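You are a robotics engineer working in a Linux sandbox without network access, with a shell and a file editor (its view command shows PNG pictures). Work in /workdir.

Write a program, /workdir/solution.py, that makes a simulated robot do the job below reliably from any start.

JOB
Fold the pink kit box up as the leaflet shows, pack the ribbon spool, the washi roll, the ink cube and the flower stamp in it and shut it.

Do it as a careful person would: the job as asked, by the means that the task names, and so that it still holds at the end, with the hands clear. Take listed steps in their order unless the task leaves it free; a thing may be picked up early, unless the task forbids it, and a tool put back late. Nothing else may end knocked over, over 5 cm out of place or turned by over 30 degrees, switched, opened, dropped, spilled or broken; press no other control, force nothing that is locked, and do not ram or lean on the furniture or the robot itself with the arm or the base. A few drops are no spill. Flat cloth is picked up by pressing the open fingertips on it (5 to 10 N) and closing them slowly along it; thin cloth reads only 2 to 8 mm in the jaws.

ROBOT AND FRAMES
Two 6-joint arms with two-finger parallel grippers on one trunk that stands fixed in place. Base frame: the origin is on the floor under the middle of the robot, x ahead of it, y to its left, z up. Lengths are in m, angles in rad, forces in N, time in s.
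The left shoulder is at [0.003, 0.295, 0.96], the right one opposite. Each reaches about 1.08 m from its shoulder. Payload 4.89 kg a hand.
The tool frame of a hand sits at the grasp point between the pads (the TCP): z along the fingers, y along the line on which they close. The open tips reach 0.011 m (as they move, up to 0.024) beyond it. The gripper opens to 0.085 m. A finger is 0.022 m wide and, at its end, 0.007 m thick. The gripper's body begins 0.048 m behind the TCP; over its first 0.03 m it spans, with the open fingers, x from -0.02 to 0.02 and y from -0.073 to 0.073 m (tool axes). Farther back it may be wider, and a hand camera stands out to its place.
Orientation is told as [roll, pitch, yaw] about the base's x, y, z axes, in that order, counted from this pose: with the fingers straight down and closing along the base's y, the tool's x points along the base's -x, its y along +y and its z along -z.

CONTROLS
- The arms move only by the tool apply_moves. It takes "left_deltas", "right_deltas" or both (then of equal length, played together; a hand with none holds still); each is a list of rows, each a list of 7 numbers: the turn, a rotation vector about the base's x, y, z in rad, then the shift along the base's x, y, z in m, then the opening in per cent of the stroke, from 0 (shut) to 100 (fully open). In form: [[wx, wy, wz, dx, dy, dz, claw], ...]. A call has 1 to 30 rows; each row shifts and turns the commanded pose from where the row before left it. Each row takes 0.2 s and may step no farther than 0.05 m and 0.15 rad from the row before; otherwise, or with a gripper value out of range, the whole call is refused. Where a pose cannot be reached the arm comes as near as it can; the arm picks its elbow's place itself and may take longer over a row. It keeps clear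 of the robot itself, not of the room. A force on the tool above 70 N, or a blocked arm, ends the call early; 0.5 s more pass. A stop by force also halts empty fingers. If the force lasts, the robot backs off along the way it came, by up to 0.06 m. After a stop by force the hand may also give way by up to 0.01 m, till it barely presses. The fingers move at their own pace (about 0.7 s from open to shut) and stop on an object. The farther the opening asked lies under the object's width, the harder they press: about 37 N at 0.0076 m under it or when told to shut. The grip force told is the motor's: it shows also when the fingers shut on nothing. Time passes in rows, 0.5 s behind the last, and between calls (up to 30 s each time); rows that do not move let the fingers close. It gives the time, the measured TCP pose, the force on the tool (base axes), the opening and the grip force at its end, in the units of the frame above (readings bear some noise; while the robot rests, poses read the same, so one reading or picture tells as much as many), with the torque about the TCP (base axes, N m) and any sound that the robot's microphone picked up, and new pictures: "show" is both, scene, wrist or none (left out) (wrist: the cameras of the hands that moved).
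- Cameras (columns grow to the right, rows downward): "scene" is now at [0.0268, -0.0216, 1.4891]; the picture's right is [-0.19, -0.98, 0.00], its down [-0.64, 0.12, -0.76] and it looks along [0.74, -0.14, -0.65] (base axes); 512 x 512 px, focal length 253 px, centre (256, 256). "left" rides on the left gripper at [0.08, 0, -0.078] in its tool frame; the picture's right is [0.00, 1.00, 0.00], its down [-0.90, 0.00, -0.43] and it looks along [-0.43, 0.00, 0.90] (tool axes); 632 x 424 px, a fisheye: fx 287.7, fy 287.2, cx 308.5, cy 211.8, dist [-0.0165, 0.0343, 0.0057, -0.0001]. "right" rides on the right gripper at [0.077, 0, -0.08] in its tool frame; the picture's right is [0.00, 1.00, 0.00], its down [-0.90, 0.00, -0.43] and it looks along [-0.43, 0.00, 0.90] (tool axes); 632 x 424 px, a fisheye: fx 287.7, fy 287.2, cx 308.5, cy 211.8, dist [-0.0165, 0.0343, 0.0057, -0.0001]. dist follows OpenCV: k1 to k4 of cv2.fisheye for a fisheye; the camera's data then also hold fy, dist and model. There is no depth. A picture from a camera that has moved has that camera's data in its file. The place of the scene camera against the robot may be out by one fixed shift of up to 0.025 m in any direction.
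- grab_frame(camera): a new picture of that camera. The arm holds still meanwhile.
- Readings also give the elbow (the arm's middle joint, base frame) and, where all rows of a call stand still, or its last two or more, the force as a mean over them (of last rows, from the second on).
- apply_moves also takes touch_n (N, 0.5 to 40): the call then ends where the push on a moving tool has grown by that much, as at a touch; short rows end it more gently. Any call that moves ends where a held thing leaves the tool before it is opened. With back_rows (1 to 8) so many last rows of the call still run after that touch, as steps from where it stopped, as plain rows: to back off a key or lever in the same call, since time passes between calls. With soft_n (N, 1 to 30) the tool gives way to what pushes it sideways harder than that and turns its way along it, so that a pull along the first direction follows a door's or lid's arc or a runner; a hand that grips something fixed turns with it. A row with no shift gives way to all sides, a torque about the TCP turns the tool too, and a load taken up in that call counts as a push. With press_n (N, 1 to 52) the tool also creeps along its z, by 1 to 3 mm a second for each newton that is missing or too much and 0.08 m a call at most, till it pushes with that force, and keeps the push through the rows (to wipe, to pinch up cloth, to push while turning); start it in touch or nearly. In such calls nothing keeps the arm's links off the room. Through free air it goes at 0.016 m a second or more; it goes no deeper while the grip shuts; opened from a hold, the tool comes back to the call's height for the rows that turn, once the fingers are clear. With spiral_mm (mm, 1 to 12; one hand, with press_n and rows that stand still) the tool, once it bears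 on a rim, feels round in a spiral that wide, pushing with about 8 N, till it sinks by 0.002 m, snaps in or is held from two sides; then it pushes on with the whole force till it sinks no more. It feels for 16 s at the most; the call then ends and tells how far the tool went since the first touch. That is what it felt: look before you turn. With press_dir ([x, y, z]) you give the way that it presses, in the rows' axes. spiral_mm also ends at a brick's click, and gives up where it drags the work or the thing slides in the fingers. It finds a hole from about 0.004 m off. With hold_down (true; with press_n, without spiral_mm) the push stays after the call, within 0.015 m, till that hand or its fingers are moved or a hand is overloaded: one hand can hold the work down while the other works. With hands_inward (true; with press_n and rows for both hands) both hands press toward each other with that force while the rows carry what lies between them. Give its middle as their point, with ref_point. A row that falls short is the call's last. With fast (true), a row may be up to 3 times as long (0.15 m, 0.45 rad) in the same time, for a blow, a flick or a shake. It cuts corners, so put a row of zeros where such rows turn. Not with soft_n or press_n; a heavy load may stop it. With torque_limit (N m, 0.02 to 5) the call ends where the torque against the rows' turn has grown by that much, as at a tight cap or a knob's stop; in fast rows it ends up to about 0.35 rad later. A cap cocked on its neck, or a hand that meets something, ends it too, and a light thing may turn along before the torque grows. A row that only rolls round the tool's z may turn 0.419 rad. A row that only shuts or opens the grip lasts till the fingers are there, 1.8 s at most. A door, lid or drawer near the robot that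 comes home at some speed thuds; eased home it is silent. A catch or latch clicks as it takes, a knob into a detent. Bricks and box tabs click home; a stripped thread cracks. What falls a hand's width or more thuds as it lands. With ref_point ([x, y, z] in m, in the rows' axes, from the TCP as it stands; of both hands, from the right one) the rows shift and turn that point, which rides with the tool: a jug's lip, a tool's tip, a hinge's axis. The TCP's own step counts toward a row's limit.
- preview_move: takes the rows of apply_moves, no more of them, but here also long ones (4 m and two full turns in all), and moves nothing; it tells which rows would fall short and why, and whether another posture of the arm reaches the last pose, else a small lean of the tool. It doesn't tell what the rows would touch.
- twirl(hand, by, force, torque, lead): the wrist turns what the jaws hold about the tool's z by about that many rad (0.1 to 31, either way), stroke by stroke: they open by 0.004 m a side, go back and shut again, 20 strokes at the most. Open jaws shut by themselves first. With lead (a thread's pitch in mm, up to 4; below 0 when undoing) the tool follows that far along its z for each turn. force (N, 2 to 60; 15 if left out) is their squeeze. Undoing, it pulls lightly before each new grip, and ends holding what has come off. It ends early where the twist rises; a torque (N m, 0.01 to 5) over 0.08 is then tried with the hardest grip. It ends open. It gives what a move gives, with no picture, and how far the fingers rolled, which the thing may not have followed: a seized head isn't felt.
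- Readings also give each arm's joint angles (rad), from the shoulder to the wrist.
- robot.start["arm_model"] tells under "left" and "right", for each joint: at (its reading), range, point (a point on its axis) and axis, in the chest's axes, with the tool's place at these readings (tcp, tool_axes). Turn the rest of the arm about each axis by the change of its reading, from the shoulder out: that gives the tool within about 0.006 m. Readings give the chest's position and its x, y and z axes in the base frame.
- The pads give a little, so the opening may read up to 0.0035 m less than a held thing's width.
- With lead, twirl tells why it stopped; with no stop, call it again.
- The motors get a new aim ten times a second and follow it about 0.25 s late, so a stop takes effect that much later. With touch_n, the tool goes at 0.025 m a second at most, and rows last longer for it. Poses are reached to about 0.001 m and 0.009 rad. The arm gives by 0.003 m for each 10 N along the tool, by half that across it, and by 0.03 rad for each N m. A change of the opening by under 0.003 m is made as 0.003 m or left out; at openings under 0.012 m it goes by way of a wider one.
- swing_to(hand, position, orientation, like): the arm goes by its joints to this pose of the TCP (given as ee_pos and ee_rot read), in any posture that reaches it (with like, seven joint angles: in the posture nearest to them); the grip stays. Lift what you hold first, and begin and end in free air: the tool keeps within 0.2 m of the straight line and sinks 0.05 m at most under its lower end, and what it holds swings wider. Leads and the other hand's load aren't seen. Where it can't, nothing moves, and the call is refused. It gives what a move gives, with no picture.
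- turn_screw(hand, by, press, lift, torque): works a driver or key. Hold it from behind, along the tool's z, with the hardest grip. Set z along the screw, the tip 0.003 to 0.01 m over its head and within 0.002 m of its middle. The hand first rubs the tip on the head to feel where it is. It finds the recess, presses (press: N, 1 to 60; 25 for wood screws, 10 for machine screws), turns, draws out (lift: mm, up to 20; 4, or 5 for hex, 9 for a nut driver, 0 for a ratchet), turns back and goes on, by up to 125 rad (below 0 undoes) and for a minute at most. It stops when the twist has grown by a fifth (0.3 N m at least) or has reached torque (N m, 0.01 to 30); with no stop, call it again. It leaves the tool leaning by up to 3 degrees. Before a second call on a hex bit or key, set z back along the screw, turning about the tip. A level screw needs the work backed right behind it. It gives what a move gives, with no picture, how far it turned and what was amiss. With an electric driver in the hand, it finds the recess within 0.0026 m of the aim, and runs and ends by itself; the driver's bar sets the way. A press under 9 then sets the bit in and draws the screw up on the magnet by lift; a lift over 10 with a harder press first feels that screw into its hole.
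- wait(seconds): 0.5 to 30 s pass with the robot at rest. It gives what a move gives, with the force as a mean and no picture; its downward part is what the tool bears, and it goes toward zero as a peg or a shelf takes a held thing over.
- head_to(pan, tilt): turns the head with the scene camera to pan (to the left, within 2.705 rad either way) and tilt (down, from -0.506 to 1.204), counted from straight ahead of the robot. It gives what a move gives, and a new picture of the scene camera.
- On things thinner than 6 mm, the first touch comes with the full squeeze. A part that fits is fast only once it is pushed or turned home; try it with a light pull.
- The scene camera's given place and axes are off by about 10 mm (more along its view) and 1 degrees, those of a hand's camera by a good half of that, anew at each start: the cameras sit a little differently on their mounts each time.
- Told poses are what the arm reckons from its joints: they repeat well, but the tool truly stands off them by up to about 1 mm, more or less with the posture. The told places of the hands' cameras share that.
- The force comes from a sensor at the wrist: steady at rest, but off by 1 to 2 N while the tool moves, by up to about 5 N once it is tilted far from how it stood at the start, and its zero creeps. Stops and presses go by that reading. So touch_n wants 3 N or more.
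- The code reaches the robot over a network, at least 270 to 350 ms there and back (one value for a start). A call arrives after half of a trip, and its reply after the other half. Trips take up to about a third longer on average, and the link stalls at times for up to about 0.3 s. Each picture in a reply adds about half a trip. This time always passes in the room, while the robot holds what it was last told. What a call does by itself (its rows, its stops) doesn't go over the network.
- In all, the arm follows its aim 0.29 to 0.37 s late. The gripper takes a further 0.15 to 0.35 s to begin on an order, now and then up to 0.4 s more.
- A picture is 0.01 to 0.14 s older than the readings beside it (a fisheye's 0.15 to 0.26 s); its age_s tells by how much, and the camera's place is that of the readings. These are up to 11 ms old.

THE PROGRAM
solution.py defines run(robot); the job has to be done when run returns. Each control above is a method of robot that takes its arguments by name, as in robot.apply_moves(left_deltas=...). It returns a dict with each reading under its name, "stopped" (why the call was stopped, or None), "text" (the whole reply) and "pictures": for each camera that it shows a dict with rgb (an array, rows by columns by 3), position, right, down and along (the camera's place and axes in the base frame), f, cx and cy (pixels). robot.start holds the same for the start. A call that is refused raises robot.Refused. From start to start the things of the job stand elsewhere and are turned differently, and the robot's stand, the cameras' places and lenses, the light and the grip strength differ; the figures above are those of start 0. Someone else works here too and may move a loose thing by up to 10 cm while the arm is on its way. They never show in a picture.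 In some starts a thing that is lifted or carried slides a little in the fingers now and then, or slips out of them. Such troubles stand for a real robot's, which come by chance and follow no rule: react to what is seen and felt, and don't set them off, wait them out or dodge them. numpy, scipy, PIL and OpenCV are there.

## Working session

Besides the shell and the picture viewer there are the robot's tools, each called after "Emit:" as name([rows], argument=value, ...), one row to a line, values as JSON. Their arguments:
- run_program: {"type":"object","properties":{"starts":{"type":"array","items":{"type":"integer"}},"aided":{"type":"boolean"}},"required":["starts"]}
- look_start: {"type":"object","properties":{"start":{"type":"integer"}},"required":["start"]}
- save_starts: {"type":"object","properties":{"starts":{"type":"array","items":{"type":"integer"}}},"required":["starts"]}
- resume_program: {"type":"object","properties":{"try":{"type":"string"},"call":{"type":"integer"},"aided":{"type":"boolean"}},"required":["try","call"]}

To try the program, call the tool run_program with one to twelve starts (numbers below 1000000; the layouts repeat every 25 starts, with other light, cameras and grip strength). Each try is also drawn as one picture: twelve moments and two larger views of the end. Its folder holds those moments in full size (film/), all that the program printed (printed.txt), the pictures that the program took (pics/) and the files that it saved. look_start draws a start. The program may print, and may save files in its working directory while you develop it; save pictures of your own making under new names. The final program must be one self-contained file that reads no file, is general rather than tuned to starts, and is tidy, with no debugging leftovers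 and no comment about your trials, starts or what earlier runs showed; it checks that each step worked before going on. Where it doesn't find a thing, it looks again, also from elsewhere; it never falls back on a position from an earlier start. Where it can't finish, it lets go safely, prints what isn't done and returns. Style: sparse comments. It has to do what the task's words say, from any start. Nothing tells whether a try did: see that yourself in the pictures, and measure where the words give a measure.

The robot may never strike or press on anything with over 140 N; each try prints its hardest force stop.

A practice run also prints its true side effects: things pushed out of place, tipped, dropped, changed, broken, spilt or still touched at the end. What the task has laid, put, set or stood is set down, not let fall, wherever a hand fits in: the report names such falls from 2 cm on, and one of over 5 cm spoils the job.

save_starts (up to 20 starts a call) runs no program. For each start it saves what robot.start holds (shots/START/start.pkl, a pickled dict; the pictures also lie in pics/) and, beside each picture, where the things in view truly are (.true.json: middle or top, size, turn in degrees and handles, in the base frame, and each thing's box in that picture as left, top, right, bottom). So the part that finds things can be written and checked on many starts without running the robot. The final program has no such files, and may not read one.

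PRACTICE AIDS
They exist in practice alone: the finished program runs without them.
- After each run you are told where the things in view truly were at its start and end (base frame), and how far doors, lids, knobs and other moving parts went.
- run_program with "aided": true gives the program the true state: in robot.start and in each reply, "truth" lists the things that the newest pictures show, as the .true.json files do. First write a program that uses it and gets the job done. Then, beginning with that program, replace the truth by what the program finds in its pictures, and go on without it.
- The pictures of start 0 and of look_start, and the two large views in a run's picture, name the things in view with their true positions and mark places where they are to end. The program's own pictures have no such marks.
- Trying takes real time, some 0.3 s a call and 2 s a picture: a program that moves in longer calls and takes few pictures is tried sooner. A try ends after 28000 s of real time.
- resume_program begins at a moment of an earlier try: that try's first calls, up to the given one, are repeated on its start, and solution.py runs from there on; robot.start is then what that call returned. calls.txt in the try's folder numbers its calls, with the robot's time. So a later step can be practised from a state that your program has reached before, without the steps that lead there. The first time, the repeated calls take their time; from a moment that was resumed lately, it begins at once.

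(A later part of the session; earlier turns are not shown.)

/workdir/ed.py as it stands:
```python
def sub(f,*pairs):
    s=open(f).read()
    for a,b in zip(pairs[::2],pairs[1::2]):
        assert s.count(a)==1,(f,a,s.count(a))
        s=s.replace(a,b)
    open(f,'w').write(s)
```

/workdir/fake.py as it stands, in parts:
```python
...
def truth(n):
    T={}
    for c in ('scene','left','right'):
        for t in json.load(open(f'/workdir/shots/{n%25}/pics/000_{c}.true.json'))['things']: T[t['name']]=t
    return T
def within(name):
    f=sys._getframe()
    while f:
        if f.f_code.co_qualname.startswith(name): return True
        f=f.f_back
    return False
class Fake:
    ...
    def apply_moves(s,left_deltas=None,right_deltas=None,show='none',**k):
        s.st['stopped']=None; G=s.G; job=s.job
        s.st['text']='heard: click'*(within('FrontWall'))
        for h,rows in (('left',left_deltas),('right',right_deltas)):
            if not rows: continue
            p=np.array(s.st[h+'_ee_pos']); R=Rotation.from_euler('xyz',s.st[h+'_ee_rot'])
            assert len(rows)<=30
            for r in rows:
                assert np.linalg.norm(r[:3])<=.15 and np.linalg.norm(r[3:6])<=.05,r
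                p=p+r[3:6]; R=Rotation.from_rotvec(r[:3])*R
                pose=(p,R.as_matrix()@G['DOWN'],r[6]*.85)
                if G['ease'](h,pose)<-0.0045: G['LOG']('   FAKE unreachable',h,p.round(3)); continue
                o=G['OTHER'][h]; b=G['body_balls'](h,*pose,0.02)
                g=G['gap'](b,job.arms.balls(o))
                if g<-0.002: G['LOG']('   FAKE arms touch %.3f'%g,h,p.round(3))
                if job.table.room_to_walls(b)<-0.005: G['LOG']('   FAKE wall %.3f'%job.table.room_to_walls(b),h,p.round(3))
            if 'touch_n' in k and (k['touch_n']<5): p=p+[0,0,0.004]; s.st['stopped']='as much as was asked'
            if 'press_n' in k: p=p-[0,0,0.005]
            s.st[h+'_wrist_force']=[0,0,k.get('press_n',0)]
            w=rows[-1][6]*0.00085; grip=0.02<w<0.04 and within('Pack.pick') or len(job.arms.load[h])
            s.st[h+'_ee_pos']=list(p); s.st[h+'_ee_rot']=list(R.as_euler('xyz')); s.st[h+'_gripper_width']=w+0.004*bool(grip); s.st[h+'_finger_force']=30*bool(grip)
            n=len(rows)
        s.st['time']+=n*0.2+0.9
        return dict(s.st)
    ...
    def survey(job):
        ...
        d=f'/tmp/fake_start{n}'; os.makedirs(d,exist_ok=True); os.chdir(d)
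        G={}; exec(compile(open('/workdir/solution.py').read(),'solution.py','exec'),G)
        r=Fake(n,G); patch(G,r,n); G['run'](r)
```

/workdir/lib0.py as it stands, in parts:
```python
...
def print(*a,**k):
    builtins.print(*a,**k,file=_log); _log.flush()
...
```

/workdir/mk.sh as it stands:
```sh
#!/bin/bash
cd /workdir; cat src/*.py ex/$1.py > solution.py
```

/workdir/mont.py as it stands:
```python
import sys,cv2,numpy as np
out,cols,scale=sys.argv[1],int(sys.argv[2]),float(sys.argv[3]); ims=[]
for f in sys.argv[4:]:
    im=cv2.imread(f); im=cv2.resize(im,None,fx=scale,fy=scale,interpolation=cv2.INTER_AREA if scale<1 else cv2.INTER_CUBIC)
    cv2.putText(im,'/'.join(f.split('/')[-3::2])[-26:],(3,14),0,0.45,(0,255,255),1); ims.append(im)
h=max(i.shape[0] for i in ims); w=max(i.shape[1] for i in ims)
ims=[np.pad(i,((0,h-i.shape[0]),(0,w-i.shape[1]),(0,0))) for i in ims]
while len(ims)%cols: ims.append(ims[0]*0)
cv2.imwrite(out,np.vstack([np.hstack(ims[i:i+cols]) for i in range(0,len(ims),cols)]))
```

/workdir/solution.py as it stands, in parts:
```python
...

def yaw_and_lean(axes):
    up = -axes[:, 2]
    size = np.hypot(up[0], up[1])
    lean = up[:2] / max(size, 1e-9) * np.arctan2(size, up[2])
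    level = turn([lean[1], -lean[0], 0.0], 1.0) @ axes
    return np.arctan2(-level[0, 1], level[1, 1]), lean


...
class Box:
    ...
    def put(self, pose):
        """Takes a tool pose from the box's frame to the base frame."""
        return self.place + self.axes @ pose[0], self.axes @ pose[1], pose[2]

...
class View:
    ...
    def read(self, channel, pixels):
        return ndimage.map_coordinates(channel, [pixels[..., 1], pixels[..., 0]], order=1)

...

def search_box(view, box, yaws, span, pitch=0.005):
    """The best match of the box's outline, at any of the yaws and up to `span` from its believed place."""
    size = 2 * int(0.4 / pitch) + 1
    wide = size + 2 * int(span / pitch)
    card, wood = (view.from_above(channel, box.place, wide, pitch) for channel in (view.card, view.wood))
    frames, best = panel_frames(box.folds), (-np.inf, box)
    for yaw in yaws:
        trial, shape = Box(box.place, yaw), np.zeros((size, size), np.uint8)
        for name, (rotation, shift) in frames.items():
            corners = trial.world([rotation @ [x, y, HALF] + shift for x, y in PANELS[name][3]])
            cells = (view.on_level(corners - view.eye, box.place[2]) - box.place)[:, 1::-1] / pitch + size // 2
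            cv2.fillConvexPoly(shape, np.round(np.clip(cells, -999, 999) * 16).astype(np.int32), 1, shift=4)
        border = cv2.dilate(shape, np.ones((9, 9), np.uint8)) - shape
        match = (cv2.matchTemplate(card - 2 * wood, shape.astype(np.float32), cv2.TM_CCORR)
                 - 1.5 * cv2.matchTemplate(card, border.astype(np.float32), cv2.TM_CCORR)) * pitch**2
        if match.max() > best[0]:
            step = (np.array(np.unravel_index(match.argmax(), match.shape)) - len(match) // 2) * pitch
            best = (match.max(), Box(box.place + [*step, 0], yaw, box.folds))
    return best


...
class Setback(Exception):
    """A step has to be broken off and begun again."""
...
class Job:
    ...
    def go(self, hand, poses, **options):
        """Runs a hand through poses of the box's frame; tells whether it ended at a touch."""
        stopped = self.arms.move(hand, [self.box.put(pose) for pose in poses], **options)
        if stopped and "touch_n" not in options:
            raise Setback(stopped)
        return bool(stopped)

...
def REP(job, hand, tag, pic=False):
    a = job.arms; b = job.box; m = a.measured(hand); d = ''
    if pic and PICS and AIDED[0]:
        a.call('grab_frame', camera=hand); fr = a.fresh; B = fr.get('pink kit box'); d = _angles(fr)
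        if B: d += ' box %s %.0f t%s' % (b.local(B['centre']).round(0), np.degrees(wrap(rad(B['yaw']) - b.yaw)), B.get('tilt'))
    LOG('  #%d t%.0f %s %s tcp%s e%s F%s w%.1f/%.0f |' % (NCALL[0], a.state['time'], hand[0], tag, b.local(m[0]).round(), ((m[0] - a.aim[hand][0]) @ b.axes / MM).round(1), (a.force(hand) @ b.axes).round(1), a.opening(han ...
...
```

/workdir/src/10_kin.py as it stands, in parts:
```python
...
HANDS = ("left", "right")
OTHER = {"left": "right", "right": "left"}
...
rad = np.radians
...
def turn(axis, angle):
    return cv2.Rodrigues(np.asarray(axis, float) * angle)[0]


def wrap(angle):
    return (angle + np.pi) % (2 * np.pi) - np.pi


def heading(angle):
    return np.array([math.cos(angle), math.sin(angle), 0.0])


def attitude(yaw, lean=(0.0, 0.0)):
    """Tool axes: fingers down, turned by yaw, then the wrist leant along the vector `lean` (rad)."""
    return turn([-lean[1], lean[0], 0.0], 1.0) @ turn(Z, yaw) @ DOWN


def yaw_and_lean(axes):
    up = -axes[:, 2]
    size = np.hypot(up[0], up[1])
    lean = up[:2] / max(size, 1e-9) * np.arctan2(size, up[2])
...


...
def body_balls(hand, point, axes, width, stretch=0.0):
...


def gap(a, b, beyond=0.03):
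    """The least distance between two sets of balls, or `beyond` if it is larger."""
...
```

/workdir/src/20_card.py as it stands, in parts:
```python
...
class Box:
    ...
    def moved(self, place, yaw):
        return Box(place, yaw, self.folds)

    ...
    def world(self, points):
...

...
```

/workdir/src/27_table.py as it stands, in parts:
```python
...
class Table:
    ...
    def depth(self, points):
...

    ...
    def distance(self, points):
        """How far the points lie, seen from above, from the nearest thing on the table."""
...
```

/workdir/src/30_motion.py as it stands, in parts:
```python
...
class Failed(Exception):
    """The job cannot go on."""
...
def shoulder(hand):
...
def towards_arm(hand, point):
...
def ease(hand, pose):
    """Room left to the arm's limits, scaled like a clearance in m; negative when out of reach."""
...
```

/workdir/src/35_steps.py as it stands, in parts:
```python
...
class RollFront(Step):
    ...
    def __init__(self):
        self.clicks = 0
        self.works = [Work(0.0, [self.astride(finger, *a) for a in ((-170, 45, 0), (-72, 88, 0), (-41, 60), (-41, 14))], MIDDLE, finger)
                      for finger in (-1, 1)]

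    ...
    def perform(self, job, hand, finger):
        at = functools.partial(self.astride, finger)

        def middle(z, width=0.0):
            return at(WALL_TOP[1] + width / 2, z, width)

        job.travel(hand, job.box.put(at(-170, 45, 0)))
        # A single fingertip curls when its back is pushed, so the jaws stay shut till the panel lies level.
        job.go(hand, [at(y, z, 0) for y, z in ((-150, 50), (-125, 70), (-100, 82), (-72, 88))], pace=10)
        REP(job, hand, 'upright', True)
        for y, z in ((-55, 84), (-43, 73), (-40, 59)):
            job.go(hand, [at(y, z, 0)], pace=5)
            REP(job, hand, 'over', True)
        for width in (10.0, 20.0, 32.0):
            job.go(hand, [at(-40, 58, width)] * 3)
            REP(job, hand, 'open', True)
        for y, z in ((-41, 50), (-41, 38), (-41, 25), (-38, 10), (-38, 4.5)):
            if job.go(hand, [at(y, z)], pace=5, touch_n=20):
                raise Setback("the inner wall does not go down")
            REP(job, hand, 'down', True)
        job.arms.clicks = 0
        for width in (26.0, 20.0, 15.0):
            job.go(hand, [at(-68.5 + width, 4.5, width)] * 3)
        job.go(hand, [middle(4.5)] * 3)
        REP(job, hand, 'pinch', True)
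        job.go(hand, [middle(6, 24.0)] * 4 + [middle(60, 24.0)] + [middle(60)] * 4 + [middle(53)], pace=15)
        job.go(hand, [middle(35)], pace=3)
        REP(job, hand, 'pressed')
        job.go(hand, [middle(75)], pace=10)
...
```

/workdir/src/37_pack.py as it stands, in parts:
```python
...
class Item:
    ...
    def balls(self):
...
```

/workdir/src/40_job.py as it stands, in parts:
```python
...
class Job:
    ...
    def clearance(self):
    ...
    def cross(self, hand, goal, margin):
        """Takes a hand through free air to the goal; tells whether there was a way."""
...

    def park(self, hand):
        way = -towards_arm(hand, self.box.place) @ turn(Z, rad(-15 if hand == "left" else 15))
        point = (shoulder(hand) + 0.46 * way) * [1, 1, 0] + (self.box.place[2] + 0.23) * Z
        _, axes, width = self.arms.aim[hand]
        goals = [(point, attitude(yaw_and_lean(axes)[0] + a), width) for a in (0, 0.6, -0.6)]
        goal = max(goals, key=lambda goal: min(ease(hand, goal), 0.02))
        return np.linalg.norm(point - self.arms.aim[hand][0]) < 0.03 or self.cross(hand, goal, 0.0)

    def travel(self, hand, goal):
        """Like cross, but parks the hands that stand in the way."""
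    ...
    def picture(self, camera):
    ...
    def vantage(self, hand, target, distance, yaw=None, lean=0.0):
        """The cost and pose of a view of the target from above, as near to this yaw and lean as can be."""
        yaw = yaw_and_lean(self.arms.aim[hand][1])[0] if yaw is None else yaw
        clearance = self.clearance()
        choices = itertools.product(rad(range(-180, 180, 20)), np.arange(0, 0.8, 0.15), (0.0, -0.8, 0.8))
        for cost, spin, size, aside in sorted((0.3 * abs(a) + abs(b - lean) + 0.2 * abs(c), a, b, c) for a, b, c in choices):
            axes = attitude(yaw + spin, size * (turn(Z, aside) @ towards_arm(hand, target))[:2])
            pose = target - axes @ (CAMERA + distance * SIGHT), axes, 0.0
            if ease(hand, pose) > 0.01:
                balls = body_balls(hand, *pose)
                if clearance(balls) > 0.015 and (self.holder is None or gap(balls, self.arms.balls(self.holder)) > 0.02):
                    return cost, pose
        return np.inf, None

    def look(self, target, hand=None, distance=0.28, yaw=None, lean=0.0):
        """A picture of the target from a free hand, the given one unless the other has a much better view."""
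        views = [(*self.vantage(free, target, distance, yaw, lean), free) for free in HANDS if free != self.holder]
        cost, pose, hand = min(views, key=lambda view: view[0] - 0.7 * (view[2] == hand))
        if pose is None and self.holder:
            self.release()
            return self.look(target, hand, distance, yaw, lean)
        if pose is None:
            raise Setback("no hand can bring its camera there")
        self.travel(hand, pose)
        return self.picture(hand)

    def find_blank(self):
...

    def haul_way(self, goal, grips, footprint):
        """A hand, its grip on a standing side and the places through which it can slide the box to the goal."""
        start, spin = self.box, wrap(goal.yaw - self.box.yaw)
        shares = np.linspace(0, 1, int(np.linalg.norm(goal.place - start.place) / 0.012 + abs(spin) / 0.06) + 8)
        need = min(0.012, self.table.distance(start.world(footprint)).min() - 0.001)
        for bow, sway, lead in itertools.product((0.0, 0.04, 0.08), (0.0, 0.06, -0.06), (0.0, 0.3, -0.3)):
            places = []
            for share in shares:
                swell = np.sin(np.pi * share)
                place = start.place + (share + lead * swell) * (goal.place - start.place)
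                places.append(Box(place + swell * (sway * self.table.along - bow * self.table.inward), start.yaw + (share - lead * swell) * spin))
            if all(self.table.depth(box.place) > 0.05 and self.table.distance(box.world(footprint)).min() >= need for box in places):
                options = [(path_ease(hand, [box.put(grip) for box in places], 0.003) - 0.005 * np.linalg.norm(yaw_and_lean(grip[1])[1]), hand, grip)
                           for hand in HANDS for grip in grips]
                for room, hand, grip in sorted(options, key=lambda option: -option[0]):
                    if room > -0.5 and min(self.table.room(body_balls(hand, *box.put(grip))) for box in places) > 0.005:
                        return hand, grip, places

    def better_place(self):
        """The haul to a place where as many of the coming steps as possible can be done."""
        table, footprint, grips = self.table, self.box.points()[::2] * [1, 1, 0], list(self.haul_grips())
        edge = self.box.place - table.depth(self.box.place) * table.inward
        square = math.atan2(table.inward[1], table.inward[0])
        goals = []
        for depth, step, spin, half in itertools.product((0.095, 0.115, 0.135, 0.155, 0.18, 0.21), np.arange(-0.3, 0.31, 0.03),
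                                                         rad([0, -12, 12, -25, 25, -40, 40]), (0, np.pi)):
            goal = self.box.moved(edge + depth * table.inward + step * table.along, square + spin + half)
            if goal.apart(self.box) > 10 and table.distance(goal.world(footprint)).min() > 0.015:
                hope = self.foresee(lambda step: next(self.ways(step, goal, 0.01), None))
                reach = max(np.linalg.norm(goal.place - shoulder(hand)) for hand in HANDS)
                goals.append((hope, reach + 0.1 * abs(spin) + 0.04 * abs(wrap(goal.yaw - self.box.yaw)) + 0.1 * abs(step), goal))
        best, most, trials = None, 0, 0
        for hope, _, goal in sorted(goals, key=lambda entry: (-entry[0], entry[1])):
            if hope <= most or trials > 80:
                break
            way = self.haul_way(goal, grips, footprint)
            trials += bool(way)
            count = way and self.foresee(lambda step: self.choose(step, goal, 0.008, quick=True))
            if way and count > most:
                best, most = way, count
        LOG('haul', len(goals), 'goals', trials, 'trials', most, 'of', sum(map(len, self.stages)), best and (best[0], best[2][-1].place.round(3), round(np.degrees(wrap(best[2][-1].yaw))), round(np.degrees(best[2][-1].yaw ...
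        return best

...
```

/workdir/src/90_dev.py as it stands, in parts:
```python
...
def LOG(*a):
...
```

View /workdir/v.png

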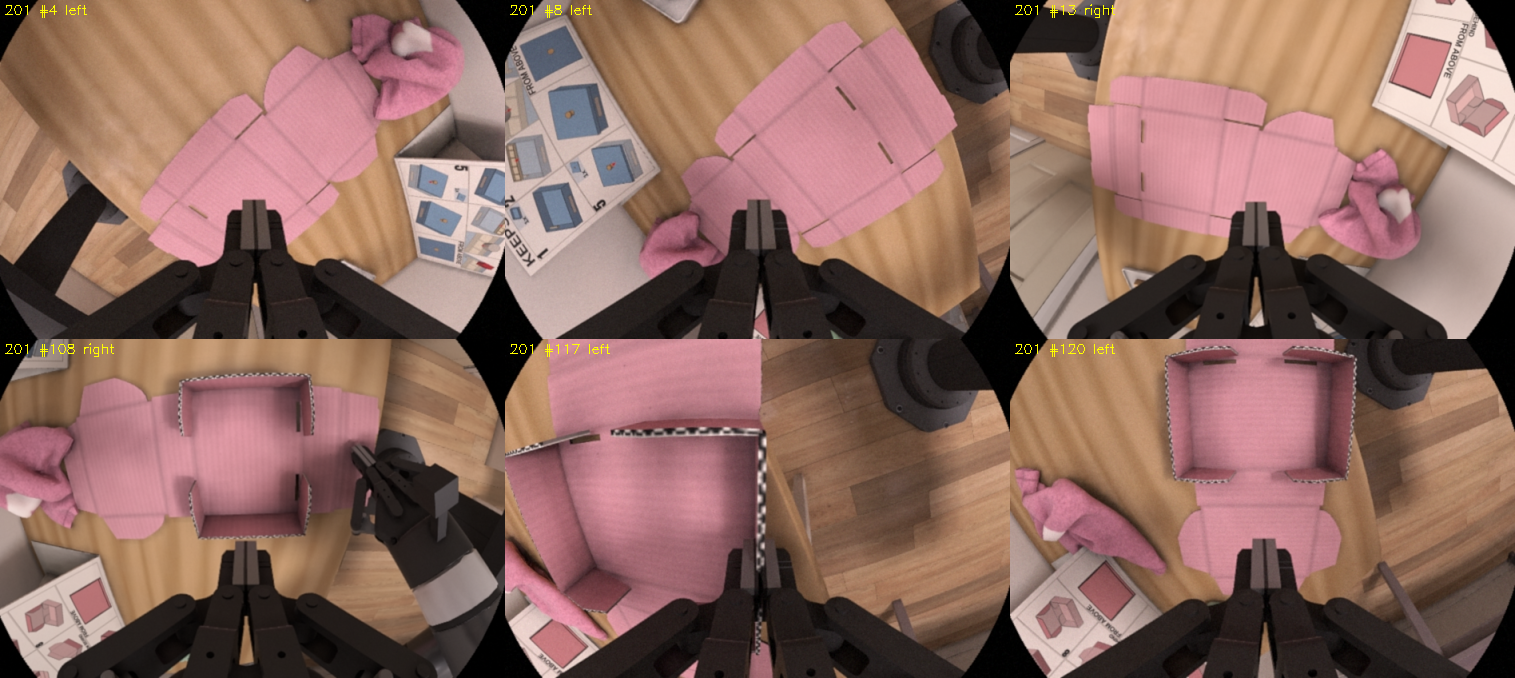

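```bash
cd /workdir && python3 - <<'E'
from ed import sub
sub('src/35_steps.py',"((-170, 45, 0), (-72, 88, 0)","((-180, 15, 0), (-150, 50, 0), (-72, 88, 0)",
"job.box.put(at(-170, 45, 0))","job.box.put(at(-180, 15, 0))",
'''        REP(job, hand, 'upright', True)
        for y, z in ((-55, 84), (-43, 73), (-40, 59)):
            job.go(hand, [at(y, z, 0)], pace=5)
            REP(job, hand, 'over', True)
        for width in (10.0, 20.0, 32.0):
            job.go(hand, [at(-40, 58, width)] * 3)
            REP(job, hand, 'open', True)
        for y, z in ((-41, 50), (-41, 38), (-41, 25), (-38, 10), (-38, 4.5)):
            if job.go(hand, [at(y, z)], pace=5, touch_n=20):
                raise Setback("the inner wall does not go down")
            REP(job, hand, 'down', True)
''','''        job.go(hand, [at(y, z, 0) for y, z in ((-55, 84), (-43, 73), (-40, 59))], pace=5)
        for width in (10.0, 20.0, 32.0):
            job.go(hand, [at(-40, 58, width)] * 3)
        REP(job, hand, 'open')
        if job.go(hand, [at(y, z) for y, z in ((-41, 50), (-41, 25), (-38, 10), (-38, 4.5))], pace=5, touch_n=15):
            raise Setback("the inner wall does not go down")
        REP(job, hand, 'down')
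''')
sub('fake.py',"within('FrontWall')","within('RollFront')","if 'touch_n' in k and (k['touch_n']<5)","if 'touch_n' in k and (k['touch_n']<5)")
E
cat > t2.py <<'E'
"""survey moves on all layouts, kinematically"""
import sys,os,types,numpy as np,fake
os.makedirs('/tmp/fake_start0',exist_ok=True); os.chdir('/tmp/fake_start0')
G={}; exec(compile(open('/workdir/solution.py').read(),'solution.py','exec'),G)
G['LOG']=lambda *a:print('   ',*a); G['Arms'].call=G['_call']
class Done(Exception): pass
def done(*a,**k): raise Done
G['search_box']=done
rng=np.random.default_rng(int(sys.argv[1]))
for n in map(int,sys.argv[2:]) if len(sys.argv)>2 else range(25):
    r=fake.Fake(n,G); job=G['Job'](r); r.job=job; T=fake.truth(n)['pink kit box']; pics=[]
    job.find_blank=lambda:setattr(job,'box',G['Box'](np.r_[T['centre'][:2]+rng.normal(size=2)*0.015,0.74],np.radians(T['yaw'])))
    job.picture=lambda c:pics.append((c[0],*np.degrees(G['wrap'](np.r_[G['yaw_and_lean'](job.arms.aim[c][1])[0],np.linalg.norm(G['yaw_and_lean'](job.arms.aim[c][1])[1])])).round().astype(int).tolist()))
    try: job.survey()
    except Done: print(n,'ok t%.0f'%r.st['time'],*['%s%d/%d'%p for p in pics])
    except Exception as e: print(n,'FAIL',repr(e),pics)
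E
sed -i "s/if job.table.room_to_walls(b)<-0.005/if job.table and job.table.room_to_walls(b)<-0.005/" fake.py
./mk.sh dbg; python3 t2.py 0 2>&1 | cut -c1-220
```

```text
0 ok t36 l-122/0 l-32/26 l58/9 l138/17 r-64/9 r26/26 r116/0 r176/17
1 ok t37 l-127/9 l-37/26 l53/17 l133/17 r-69/0 r21/26 r111/0 r171/17
2 ok t36 l-119/0 l-29/26 l61/9 l141/17 r-60/9 r30/26 r120/0 r-180/17
3 ok t36 l-121/0 l-31/26 l59/9 l139/17 r-61/9 r29/26 r119/0 r179/17
4 ok t44 r-46/26 r44/26 r134/17 r-166/26 l-100/0 l-10/26 l80/0 l160/17
5 ok t36 l-126/0 l-36/26 l54/9 l134/17 r-63/0 r27/26 r117/0 r177/17
6 ok t37 l-125/0 l-35/26 l55/9 l135/17 r-64/0 r26/26 r116/0 r176/17
    ROUTE FAIL right [ 0.561 -0.008  1.06 ] (np.float64(-0.0), array([-0.002, -0.   ])) -> [0.504 0.425 0.95 ] (np.float64(-0.5639419913071506), array([-0.20267178, -0.40177624])) 0.025 gap 0.0035144680311249036 other [0
    ROUTE FAIL right [0.609 0.3   0.963] (np.float64(2.5776506622826427), array([-0.18600596, -0.23537584])) -> [0.477 0.427 0.945] (np.float64(-2.6583370937003465), array([-0.20267178, -0.40177624])) 0.025 gap 0.0147916
7 ok t42 r-32/26 r58/26 r148/17 r-152/26 l-88/0 l2/26 l92/0 l172/17
8 ok t36 l-124/9 l-34/26 l56/17 l136/17 r-68/9 r22/26 r112/0 r172/17
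9 ok t36 l-124/0 l-34/26 l76/0 l136/17 r-60/0 r30/26 r120/0 r180/17
10 ok t36 l-119/0 l-29/26 l61/0 l141/17 r-57/9 r33/26 r123/0 r-177/17
11 ok t36 l-120/0 l-30/26 l60/9 l140/17 r-60/9 r30/26 r120/0 r180/17
12 ok t35 l-119/0 l-29/26 l61/9 l141/17 r-58/9 r32/26 r122/0 r-178/17
13 ok t36 l-123/0 l-33/26 l57/9 l137/17 r-64/9 r26/26 r116/0 r176/17
14 ok t36 l-118/0 l-28/26 l62/9 l142/17 r-59/9 r31/26 r121/0 r-179/17
15 ok t37 l-130/0 l-40/26 l50/17 l130/17 r-70/0 r20/26 r110/0 r170/17
16 ok t37 l-126/0 l-36/26 l54/9 l134/17 r-64/0 r26/26 r116/0 r176/17
17 ok t37 l-125/9 l-35/26 l55/17 l135/17 r-68/9 r22/26 r112/0 r172/17
18 ok t36 l-119/0 l-29/26 l61/9 l141/17 r-59/9 r31/26 r121/0 r-179/17
19 ok t47 r-75/9 r35/26 r125/0 r-175/17 l-114/0 l-24/26 l66/0 l146/17
20 ok t46 r-57/9 r33/26 r123/0 r-177/17 l-115/0 l-25/26 l65/9 l145/17
21 ok t46 r-59/9 r31/26 r121/0 r-179/17 l-117/0 l-27/26 l63/9 l143/17
22 ok t46 r-57/9 r33/26 r123/0 r-177/17 l-118/0 l-28/26 l62/0 l142/17
23 ok t36 l-120/0 l-30/26 l60/9 l140/17 r-63/9 r27/26 r117/0 r177/17
24 ok t37 l-120/0 l-30/26 l60/17 l140/17 r-64/9 r26/26 r116/0 r176/17
```

```bash
cd /workdir && python3 mont.py v.png 3 1.0 shots/7/pics/000_scene.png shots/4/pics/000_scene.png shots/19/pics/000_scene.png
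```

```text
(no output)
```

View /workdir/v.png

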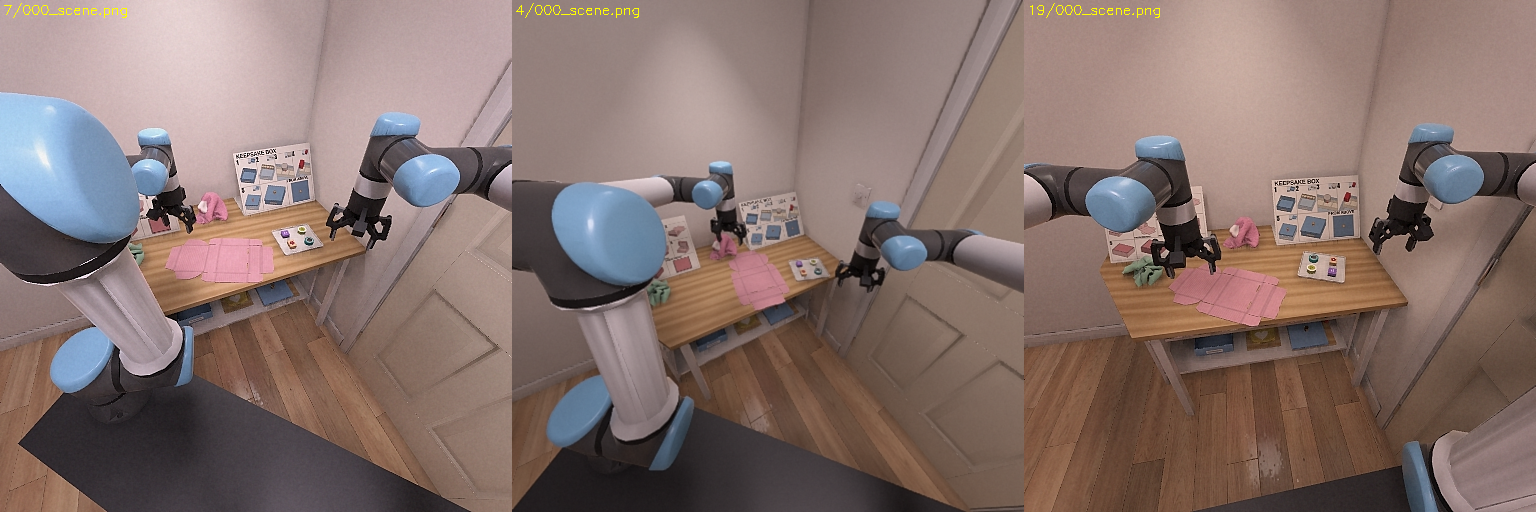

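```bash
cd /workdir && python3 - <<'E'
from ed import sub
sub('src/40_job.py','''    def park(self, hand):
        way = -towards_arm(hand, self.box.place) @ turn(Z, rad(-15 if hand == "left" else 15))
        point = (shoulder(hand) + 0.46 * way) * [1, 1, 0] + (self.box.place[2] + 0.23) * Z
        _, axes, width = self.arms.aim[hand]
        goals = [(point, attitude(yaw_and_lean(axes)[0] + a), width) for a in (0, 0.6, -0.6)]
        goal = max(goals, key=lambda goal: min(ease(hand, goal), 0.02))
        return np.linalg.norm(point - self.arms.aim[hand][0]) < 0.03 or self.cross(hand, goal, 0.0)
''','''    def parking(self, hand):
        """A pose well to the side of the box."""
        for angle in rad(range(15, 50, 5)):
            way = turn(Z, angle * np.sign(shoulder(hand)[1])) @ -towards_arm(hand, self.box.place)
            point = (shoulder(hand) + 0.46 * way) * [1, 1, 0] + self.box.place * Z
            if np.linalg.norm(point - self.box.place) > 0.3:
                break
        _, axes, width = self.arms.aim[hand]
        poses = [(point + 0.23 * Z, attitude(yaw_and_lean(axes)[0] + a), width) for a in (0, 0.6, -0.6)]
        return max(poses, key=lambda pose: min(ease(hand, pose), 0.02))

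    def park(self, hand):
        goal = self.parking(hand)
        return np.linalg.norm(goal[0] - self.arms.aim[hand][0]) < 0.03 or self.cross(hand, goal, 0.0)
''',
'''        clearance = self.clearance()
        choices''','''        clearance, other = self.clearance(), OTHER[hand]
        other = self.arms.balls(other) if self.holder else body_balls(other, *self.parking(other))
        choices''',
"if clearance(balls) > 0.015 and (self.holder is None or gap(balls, self.arms.balls(self.holder)) > 0.02):",
"if clearance(balls) > 0.015 and gap(balls, other) > 0.02:",
'''                self.travel(hand, pose)
                views.append(self.picture(hand))
''','''                if pose:
                    self.travel(hand, pose)
                    views.append(self.picture(hand))
        if {view.name for view in views} != set(HANDS):
            raise Failed("the blank lies out of reach")
''',
'''    def haul_way(self, goal, grips, footprint):
        """A hand, its grip on a standing side and the places through which it can slide the box to the goal."""
        start, spin = self.box, wrap(goal.yaw - self.box.yaw)
        shares''','''    def way_out(self, footprint):
        """The places through which the box is drawn straight out from whatever it touches."""
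        def room(box):
            return self.table.distance(box.world(footprint)).min() if self.table.depth(box.place) > 0.05 else -1.0

        box = self.box
        if room(box) > 0.008:
            return [box]
        way = max(map(heading, rad(range(0, 360, 10))), key=lambda way: room(box.moved(box.place + 0.05 * way, box.yaw)))
        return [box.moved(box.place + far * way, box.yaw) for far in np.linspace(0, 0.05, 8)]

    def haul_way(self, way_out, goal, grips, footprint):
        """A hand, its grip on a standing side and the places through which it can slide the box to the goal."""
        *before, start = way_out
        spin = wrap(goal.yaw - start.yaw)
        shares''',
"need = min(0.012, self.table.distance(start.world(footprint)).min() - 0.001)",
"need = min(0.03 if before else 0.012, self.table.distance(start.world(footprint)).min() - 0.003)",
'''>= need for box in places):
''','''>= need for box in places):
                places = before + places
''',
'''        goals = []
''','''        goals, way_out = [], self.way_out(footprint)
''',
"way = self.haul_way(goal, grips, footprint)","way = self.haul_way(way_out, goal, grips, footprint)",
"LOG('haul', len(goals),","LOG('haul', len(way_out), round(table.distance(self.box.world(footprint)).min(), 3), round(table.distance(way_out[-1].world(footprint)).min(), 3), len(goals),")
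E
./mk.sh dbg; python3 t2.py 0 4 7 2>&1 | cut -c1-200;  for s in 1 2 3 4 5 6; do python3 t2.py $s 4 7 2>&1 | cut -c1-100; done; cat fakeall.sh; ./fakeall.sh 2>&1 | cut -c1-200
```

```text
4 FAIL AttributeError("'NoneType' object has no attribute 'name'") [('r', -45, 26), ('r', 45, 26), ('r', 135, 17), ('r', -165, 26), ('l', -99, 0), ('l', -9, 26), ('l', 81, 0), ('l', 161, 17)]
7 FAIL AttributeError("'NoneType' object has no attribute 'name'") [('r', -33, 26), ('r', 57, 26), ('r', 147, 17), ('r', -153, 26), ('l', -87, 0), ('l', 3, 26), ('l', 93, 0), ('l', 173, 17)]
4 FAIL AttributeError("'NoneType' object has no attribute 'name'") [('r', -45, 26), ('r', 45, 26), (
7 FAIL AttributeError("'NoneType' object has no attribute 'name'") [('r', -34, 26), ('r', 56, 26), (
4 FAIL AttributeError("'NoneType' object has no attribute 'name'") [('r', -46, 26), ('r', 44, 26), (
7 FAIL AttributeError("'NoneType' object has no attribute 'name'") [('r', -34, 26), ('r', 56, 26), (
4 FAIL AttributeError("'NoneType' object has no attribute 'name'") [('r', -48, 26), ('r', 42, 26), (
7 FAIL AttributeError("'NoneType' object has no attribute 'name'") [('r', -33, 26), ('r', 57, 26), (
4 FAIL AttributeError("'NoneType' object has no attribute 'name'") [('r', -45, 26), ('r', 45, 26), (
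7 FAIL AttributeError("'NoneType' object has no attribute 'name'") [('r', -34, 26), ('r', 56, 26), (
4 FAIL AttributeError("'NoneType' object has no attribute 'name'") [('r', -46, 26), ('r', 44, 26), (
7 FAIL AttributeError("'NoneType' object has no attribute 'name'") [('r', -33, 26), ('r', 57, 26), (
4 FAIL AttributeError("'NoneType' object has no attribute 'name'") [('r', -45, 34), ('r', 45, 26), (
7 FAIL AttributeError("'NoneType' object has no attribute 'name'") [('r', -31, 26), ('r', 59, 26), (
#!/bin/bash
cd /workdir; export OMP_NUM_THREADS=1 OPENBLAS_NUM_THREADS=1
echo ${@:-100 101 104 107 108 109 113 114 115 119 121 123} | xargs -n1 -P2 python3 fake.py
for n in ${@:-100 101 104 107 108 109 113 114 115 119 121 123}; do echo "--- $n"; grep -E "haul|ROUTE_|FAKE|SETBACK|END|Error|Failed" /tmp/fake_start$n/log.txt | cut -c1-150 | awk '{k=$1 $2} k!=p||$1!="FAKE"{print} {p=k}' | head -14; done
--- 100
haul 1 0.04 0.04 588 goals 1 trials 10 of 10 ('left', array([ 0.723, -0.001,  0.74 ]), -25, 15)
END t717 calls 0 cpu 28 left 0 | 
--- 101
haul 8 0.008 0.057 713 goals 1 trials 9 of 9 ('left', array([0.676, 0.002, 0.74 ]), -25, 57)
END t728 calls 0 cpu 29 left 0 | 
--- 104
haul 1 0.01 0.01 584 goals 1 trials 10 of 10 ('left', array([0.69 , 0.257, 0.74 ]), 20, 73)
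END t698 calls 0 cpu 25 left 0 | 
--- 107
haul 1 0.031 0.031 430 goals 81 trials 4 of 9 ('left', array([0.532, 0.421, 0.74 ]), -110, -133)
haul 1 0.056 0.056 766 goals 48 trials 5 of 5 ('left', array([0.638, 0.315, 0.74 ]), 33, 143)
END t697 calls 0 cpu 43 left 0 | 
--- 108
haul 1 0.011 0.011 295 goals 3 trials 14 of 14 ('left', array([0.674, 0.009, 0.74 ]), -156, 13)
END t687 calls 0 cpu 30 left 0 | 
--- 109
END t659 calls 0 cpu 22 left 0 | 
--- 113
haul 1 0.026 0.026 740 goals 2 trials 10 of 10 ('left', array([ 0.744, -0.015,  0.74 ]), -168, -32)
END t692 calls 0 cpu 28 left 0 | 
--- 114
haul 8 0.003 0.051 405 goals 1 trials 14 of 14 ('left', array([0.744, 0.026, 0.74 ]), -13, -16)
END t684 calls 0 cpu 27 left 0 | 
--- 115
haul 1 0.012 0.012 701 goals 1 trials 9 of 9 ('left', array([0.695, 0.004, 0.74 ]), -168, 85)
END t731 calls 0 cpu 28 left 0 | 
--- 119
haul 1 0.067 0.067 819 goals 1 trials 5 of 5 ('left', array([ 0.723, -0.004,  0.74 ]), -1, 27)
END t691 calls 0 cpu 25 left 0 | 
--- 121
haul 8 0.004 0.049 423 goals 1 trials 10 of 10 ('left', array([ 0.675, -0.007,  0.74 ]), -25, 35)
END t697 calls 0 cpu 29 left 0 | 
--- 123
haul 1 0.044 0.044 703 goals 1 trials 14 of 14 ('left', array([ 0.745, -0.012,  0.74 ]), -13, -43)
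END t694 calls 0 cpu 28 left 0 | 
```

```bash
cd /workdir && python3 - <<'E'
from ed import sub
sub('src/40_job.py','''        box = self.box
        if room(box) > 0.008:
            return [box]
        way = max(map(heading, rad(range(0, 360, 10))), key=lambda way: room(box.moved(box.place + 0.05 * way, box.yaw)))
        return [box.moved(box.place + far * way, box.yaw) for far in np.linspace(0, 0.05, 8)]
''','''        ways = [[self.box.moved(self.box.place + far * heading(bearing), self.box.yaw) for far in np.linspace(0, 0.045, 7)]
                for bearing in rad(range(0, 360, 10))]
        way = max(ways, key=lambda way: room(way[-1]))
        return way if room(self.box) < 0.015 and room(way[-1]) > 0.03 else [self.box]
''',"min(0.03 if before","min(0.025 if before","drawn straight out from whatever it touches","first drawn straight away from whatever may lie on it")
sub('t2.py',"job.picture=lambda c:pics.append(","job.picture=lambda c:types.SimpleNamespace(name=c,x=pics.append(","astype(int).tolist()))","astype(int).tolist())))")
E
./mk.sh dbg; python3 t2.py 9 4 7 | cut -c1-100; ./fakeall.sh 101 104 108 115 2>&1 | cut -c1-200; ./mk.sh none
```

```text
4 ok t45 r-45/26 r45/26 r135/17 r-165/26 l-98/0 l-8/26 l82/0 l162/17
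7 ok t44 r-31/26 r59/26 r149/17 r-151/26 l-86/0 l4/26 l94/0 l174/17
--- 101
haul 7 0.008 0.052 713 goals 1 trials 9 of 9 ('left', array([0.676, 0.002, 0.74 ]), -25, 57)
END t728 calls 0 cpu 28 left 0 | 
--- 104
haul 7 0.01 0.052 584 goals 1 trials 10 of 10 ('left', array([0.69 , 0.257, 0.74 ]), 20, 73)
END t699 calls 0 cpu 27 left 0 | 
--- 108
haul 7 0.011 0.046 295 goals 2 trials 14 of 14 ('left', array([ 0.713, -0.021,  0.74 ]), -169, 0)
END t673 calls 0 cpu 27 left 0 | 
--- 115
haul 7 0.012 0.055 701 goals 1 trials 9 of 9 ('left', array([0.695, 0.004, 0.74 ]), -168, 85)
END t732 calls 0 cpu 29 left 0 | 
```

Emit:
run_program(starts=[226,232,211,212,216,218,219,220,221,222,224,240], aided=true)

```text
start 226: the program ran to its end; ended at 609 s after 223 calls; force stops 0; side effects: baby tee was pushed out of place; picture: runs/029_start226/film.png
truly, at the start (base frame, m): pink kit box middle [0.742, -0.148, 0.742], turned -82.0 degrees; ribbon spool middle [0.8, -0.561, 0.754], turned -162.0 degrees; pink kit box inside top [0.744, -0.148, 0.743], turned -82.0 degrees; washi roll middle [0.726, -0.581, 0.752], turned -162.0 degrees; ink cube middle [0.777, -0.478, 0.754], turned -167.0 degrees; flower stamp middle [0.706, -0.498, 0.754], turned -167.0 degrees; goods tray middle [0.752, -0.53, 0.746], turned -165.0 degrees; pink kit box right front ear middle [0.665, -0.265, 0.742], turned to -0.0 degrees (shut 90.0, open 0.0); pink kit box inner wall middle [0.598, -0.168, 0.742], turned to 0.0 degrees (shut 90.0, open 0.0); pink kit box left front ear middle [0.636, -0.056, 0.742], turned to -0.0 degrees (shut 90.0, open 0.0); pink kit box wall top middle [0.625, -0.164, 0.742], turned to 0.0 degrees (shut 90.0, open 0.0); pink kit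 box front wall middle [0.652, -0.16, 0.742], turned to -0.0 degrees (shut 90.0, open 0.0); pink kit box right side middle [0.756, -0.253, 0.742], turned to -0.0 degrees (shut 90.0, open 0.0); pink kit box left side middle [0.728, -0.043, 0.742], turned to 0.0 degrees (shut 90.0, open 0.0)
truly, at the end (base frame, m): pink kit box middle [0.675, 0.003, 0.741], turned -25.0 degrees; ribbon spool middle [0.8, -0.561, 0.754], turned -162.0 degrees; pink kit box inside top [0.675, 0.004, 0.743], turned -25.0 degrees; washi roll middle [0.726, -0.581, 0.752], turned -162.0 degrees; ink cube middle [0.777, -0.478, 0.754], turned -167.0 degrees; flower stamp middle [0.706, -0.498, 0.754], turned -167.0 degrees; pink kit box inner wall middle [0.637, -0.077, 0.807], turned to 5.0 degrees (shut 90.0, open 0.0); pink kit box left lid wing middle [0.664, 0.205, 0.742], turned to 0.1 degrees (shut 90.0, open 0.0); pink kit box wall top middle [0.634, -0.085, 0.782], turned to 53.7 degrees (shut 90.0, open 0.0); pink kit box left back ear middle [0.649, 0.085, 0.769], turned to 89.0 degrees (shut 90.0, open 0.0); pink kit box front wall middle [0.64, -0.072, 0.76], turned to 49.8 degrees (shut 90.0, open 0.0); pink kit box left front ear middle [0.597, -0.032, 0.77], turned to 87.6 degrees (shut 90.0, open 0.0); pink kit box left side middle [0.597, 0.039, 0.765], turned to 81.5 degrees (shut 90.0, open 0.0); pink kit box right front ear middle [0.698, -0.079, 0.769], turned to 87.5 degrees (shut 90.0, open 0.0); pink kit box lid middle [0.749, 0.163, 0.742], turned to -0.1 degrees (shut 90.0, open 0.0); pink kit box back wall middle [0.713, 0.085, 0.742], turned to 0.1 degrees (shut 90.0, open 0.0)
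truly, parts that move: pink kit box right front ear turns from 90 (shut) to 0 (open) degrees: -0 at the start, -9.4 to 149.2 on the way, 87.5 at the end; pink kit box inner wall turns from 90 (shut) to 0 (open) degrees: 0 at the start, 0 to 17.6 on the way, 5 at the end; pink kit box left front ear turns from 90 (shut) to 0 (open) degrees: -0 at the start, -6.5 to 149.5 on the way, 87.6 at the end; pink kit box wall top turns from 90 (shut) to 0 (open) degrees: 0 at the start, -0.3 to 93.7 on the way, 53.7 at the end; pink kit box front wall turns from 90 (shut) to 0 (open) degrees: -0 at the start, -8.6 to 87.6 on the way, 49.8 at the end; pink kit box right side turns from 90 (shut) to 0 (open) degrees: -0 at the start, -0 to 139 on the way, 82.2 at the end; pink kit box left side turns from 90 (shut) to 0 (open) degrees: 0 at the start, 0 to 137.7 on the way, 81.5 at the end; pink kit box right back ear turns from 90 (shut) to 0 (open) degrees: 0 at the start, -9.4 to 147.4 on the way, 86.2 at the end
Stopped: it went wrong time and again. Not done: roll the front wall over and lock its tabs; fold a wing of the lid; fold a wing of the lid; fold the lid's flap; lift the lid off the table; raise the back wall; pack the goods; tuck the flap in and shut the lid.

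start 232: the program ran to its end; ended at 879 s after 313 calls; force stops 0; side effects: none; picture: runs/029_start232/film.png
truly, at the start (base frame, m): pink kit box middle [0.639, 0.4, 0.741], turned 23.0 degrees; ribbon spool middle [0.925, 0.182, 0.754], turned -136.0 degrees; pink kit box inside top [0.638, 0.402, 0.743], turned 23.0 degrees; washi roll middle [0.868, 0.131, 0.752], turned -136.0 degrees; ink cube middle [0.867, 0.246, 0.754], turned -141.0 degrees; flower stamp middle [0.812, 0.197, 0.754], turned -141.0 degrees; pink kit box back wall middle [0.604, 0.484, 0.741], turned to -0.0 degrees (shut 90.0, open 0.0); pink kit box lid middle [0.571, 0.563, 0.741], turned to -0.0 degrees (shut 90.0, open 0.0); pink kit box right back ear middle [0.702, 0.524, 0.741], turned to 0.0 degrees (shut 90.0, open 0.0); pink kit box right lid wing middle [0.658, 0.602, 0.741], turned to 0.0 degrees (shut 90.0, open 0.0); pink kit box right side middle [0.736, 0.441, 0.741], turned to -0.0 degrees (shut 90.0, open 0.0); pink kit box left back ear middle [0.507, 0.443, 0.741], turned to 0.0 degrees (shut 90.0, open 0.0); pink kit box left lid wing middle [0.483, 0.53, 0.741], turned to 0.0 degrees (shut 90.0, open 0.0); pink kit box lid flap middle [0.54, 0.638, 0.741], turned to 0.0 degrees (shut 90.0, open 0.0); pink kit box left side middle [0.541, 0.36, 0.741], turned to -0.0 degrees (shut 90.0, open 0.0); pink kit box front wall middle [0.674, 0.316, 0.741], turned to -0.0 degrees (shut 90.0, open 0.0)
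truly, at the end (base frame, m): pink kit box middle [0.661, 0.29, 0.741], turned 32.0 degrees; ribbon spool middle [0.652, 0.257, 0.753], turned -135.0 degrees; pink kit box inside top [0.66, 0.291, 0.743], turned 32.0 degrees; washi roll middle [0.626, 0.299, 0.751], turned -133.0 degrees; ink cube middle [0.699, 0.285, 0.753], turned -58.0 degrees; flower stamp middle [0.812, 0.197, 0.754], turned -141.0 degrees; pink kit box lid flap middle [0.581, 0.417, 0.896], turned to 73.6 degrees (shut 90.0, open 0.0); pink kit box lid middle [0.591, 0.401, 0.829], turned to 12.1 degrees (shut 90.0, open 0.0); pink kit box right lid wing middle [0.663, 0.43, 0.841], turned to 90.9 degrees (shut 90.0, open 0.0); pink kit box left lid wing middle [0.533, 0.349, 0.841], turned to 89.6 degrees (shut 90.0, open 0.0); pink kit box back wall middle [0.617, 0.36, 0.759], turned to 46.5 degrees (shut 90.0, open 0.0); muslin middle [0.458, 0.813, 0.76], its own corners [[0.389, 0.758, 0.746], [0.427, 0.756, 0.741], [0.556, 0.827, 0.742], [0.412, 0.876, 0.741]], 25% lying open; pink kit box right side middle [0.73, 0.333, 0.766], turned to 89.7 degrees (shut 90.0, open 0.0); pink kit box left side middle [0.592, 0.246, 0.766], turned to 89.7 degrees (shut 90.0, open 0.0); door middle [0.546, -0.546, 0.999], turned to 0.0 degrees (shut 0.0, open 100.0); leaflet middle [0.622, 0.932, 0.873], turned -45.0 degrees
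truly, parts that move: pink kit box back wall turns from 90 (shut) to 0 (open) degrees: -0 at the start, -0.5 to 55.1 on the way, 46.5 at the end; pink kit box lid turns from 90 (shut) to 0 (open) degrees: -0 at the start, -0.4 to 26.7 on the way, 12.1 at the end; pink kit box right back ear turns from 90 (shut) to 0 (open) degrees: 0 at the start, -9.8 to 148.1 on the way, 86.9 at the end; pink kit box right lid wing turns from 90 (shut) to 0 (open) degrees: 0 at the start, 0 to 154.1 on the way, 90.9 at the end; pink kit box right side turns from 90 (shut) to 0 (open) degrees: -0 at the start, -0 to 139.2 on the way, 89.7 at the end; pink kit box left back ear turns from 90 (shut) to 0 (open) degrees: 0 at the start, -16 to 146.2 on the way, 86.5 at the end; pink kit box left lid wing turns from 90 (shut) to 0 (open) degrees: 0 at the start, 0 to 151.7 on the way, 89.6 at the end; pink kit box lid flap turns from 90 (shut) to 0 (open) degrees: 0 at the start, 0 to 132.7 on the way, 73.6 at the end
Stopped: the flower stamp is not to be found. Not done: pack the goods; tuck the flap in and shut the lid.

start 211: the program ran to its end; ended at 634 s after 215 calls; force stops 0; side effects: none; picture: runs/029_start211/film.png
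truly, at the start (base frame, m): pink kit box middle [0.816, -0.057, 0.741], turned 9.0 degrees; ribbon spool middle [0.731, -0.533, 0.754], turned 139.0 degrees; pink kit box inside top [0.815, -0.055, 0.743], turned 9.0 degrees; washi roll middle [0.676, -0.481, 0.752], turned 139.0 degrees; ink cube middle [0.79, -0.471, 0.754], turned 134.0 degrees; flower stamp middle [0.737, -0.42, 0.754], turned 134.0 degrees; pink kit box left back ear middle [0.697, 0.016, 0.741], turned to 0.0 degrees (shut 90.0, open 0.0); goods tray middle [0.733, -0.476, 0.746], turned 136.0 degrees; pink kit box left lid wing middle [0.694, 0.105, 0.741], turned to 0.0 degrees (shut 90.0, open 0.0); pink kit box left side middle [0.711, -0.073, 0.741], turned to -0.0 degrees (shut 90.0, open 0.0); pink kit box left front ear middle [0.726, -0.165, 0.741], turned to -0.0 degrees (shut 90.0, open 0.0); pink kit box back wall middle [0.801, 0.033, 0.741], turned to -0.0 degrees (shut 90.0, open 0.0); pink kit box lid middle [0.788, 0.117, 0.741], turned to -0.0 degrees (shut 90.0, open 0.0); pink kit box lid flap middle [0.775, 0.197, 0.741], turned to 0.0 degrees (shut 90.0, open 0.0); pink kit box front wall middle [0.83, -0.146, 0.741], turned to -0.0 degrees (shut 90.0, open 0.0)
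truly, at the end (base frame, m): pink kit box middle [0.693, 0.008, 0.741], turned -13.0 degrees; ribbon spool middle [0.731, -0.533, 0.754], turned 139.0 degrees; pink kit box inside top [0.694, 0.01, 0.743], turned -13.0 degrees; washi roll middle [0.676, -0.481, 0.752], turned 139.0 degrees; ink cube middle [0.79, -0.471, 0.754], turned 134.0 degrees; flower stamp middle [0.737, -0.42, 0.754], turned 134.0 degrees; pink kit box left lid wing middle [0.642, 0.204, 0.742], turned to 0.2 degrees (shut 90.0, open 0.0); pink kit box inner wall middle [0.673, -0.079, 0.807], turned to 7.5 degrees (shut 90.0, open 0.0); pink kit box wall top middle [0.671, -0.087, 0.781], turned to 50.5 degrees (shut 90.0, open 0.0); pink kit box left back ear middle [0.652, 0.084, 0.769], turned to 86.9 degrees (shut 90.0, open 0.0); pink kit box left front ear middle [0.624, -0.042, 0.769], turned to 87.2 degrees (shut 90.0, open 0.0); pink kit box front wall middle [0.674, -0.072, 0.76], turned to 49.2 degrees (shut 90.0, open 0.0); pink kit box lid flap middle [0.752, 0.259, 0.742], turned to 0.0 degrees (shut 90.0, open 0.0); pink kit box lid middle [0.733, 0.18, 0.742], turned to -0.1 degrees (shut 90.0, open 0.0); pink kit box left side middle [0.611, 0.027, 0.765], turned to 83.0 degrees (shut 90.0, open 0.0); pink kit box back wall middle [0.714, 0.096, 0.742], turned to 0.1 degrees (shut 90.0, open 0.0)
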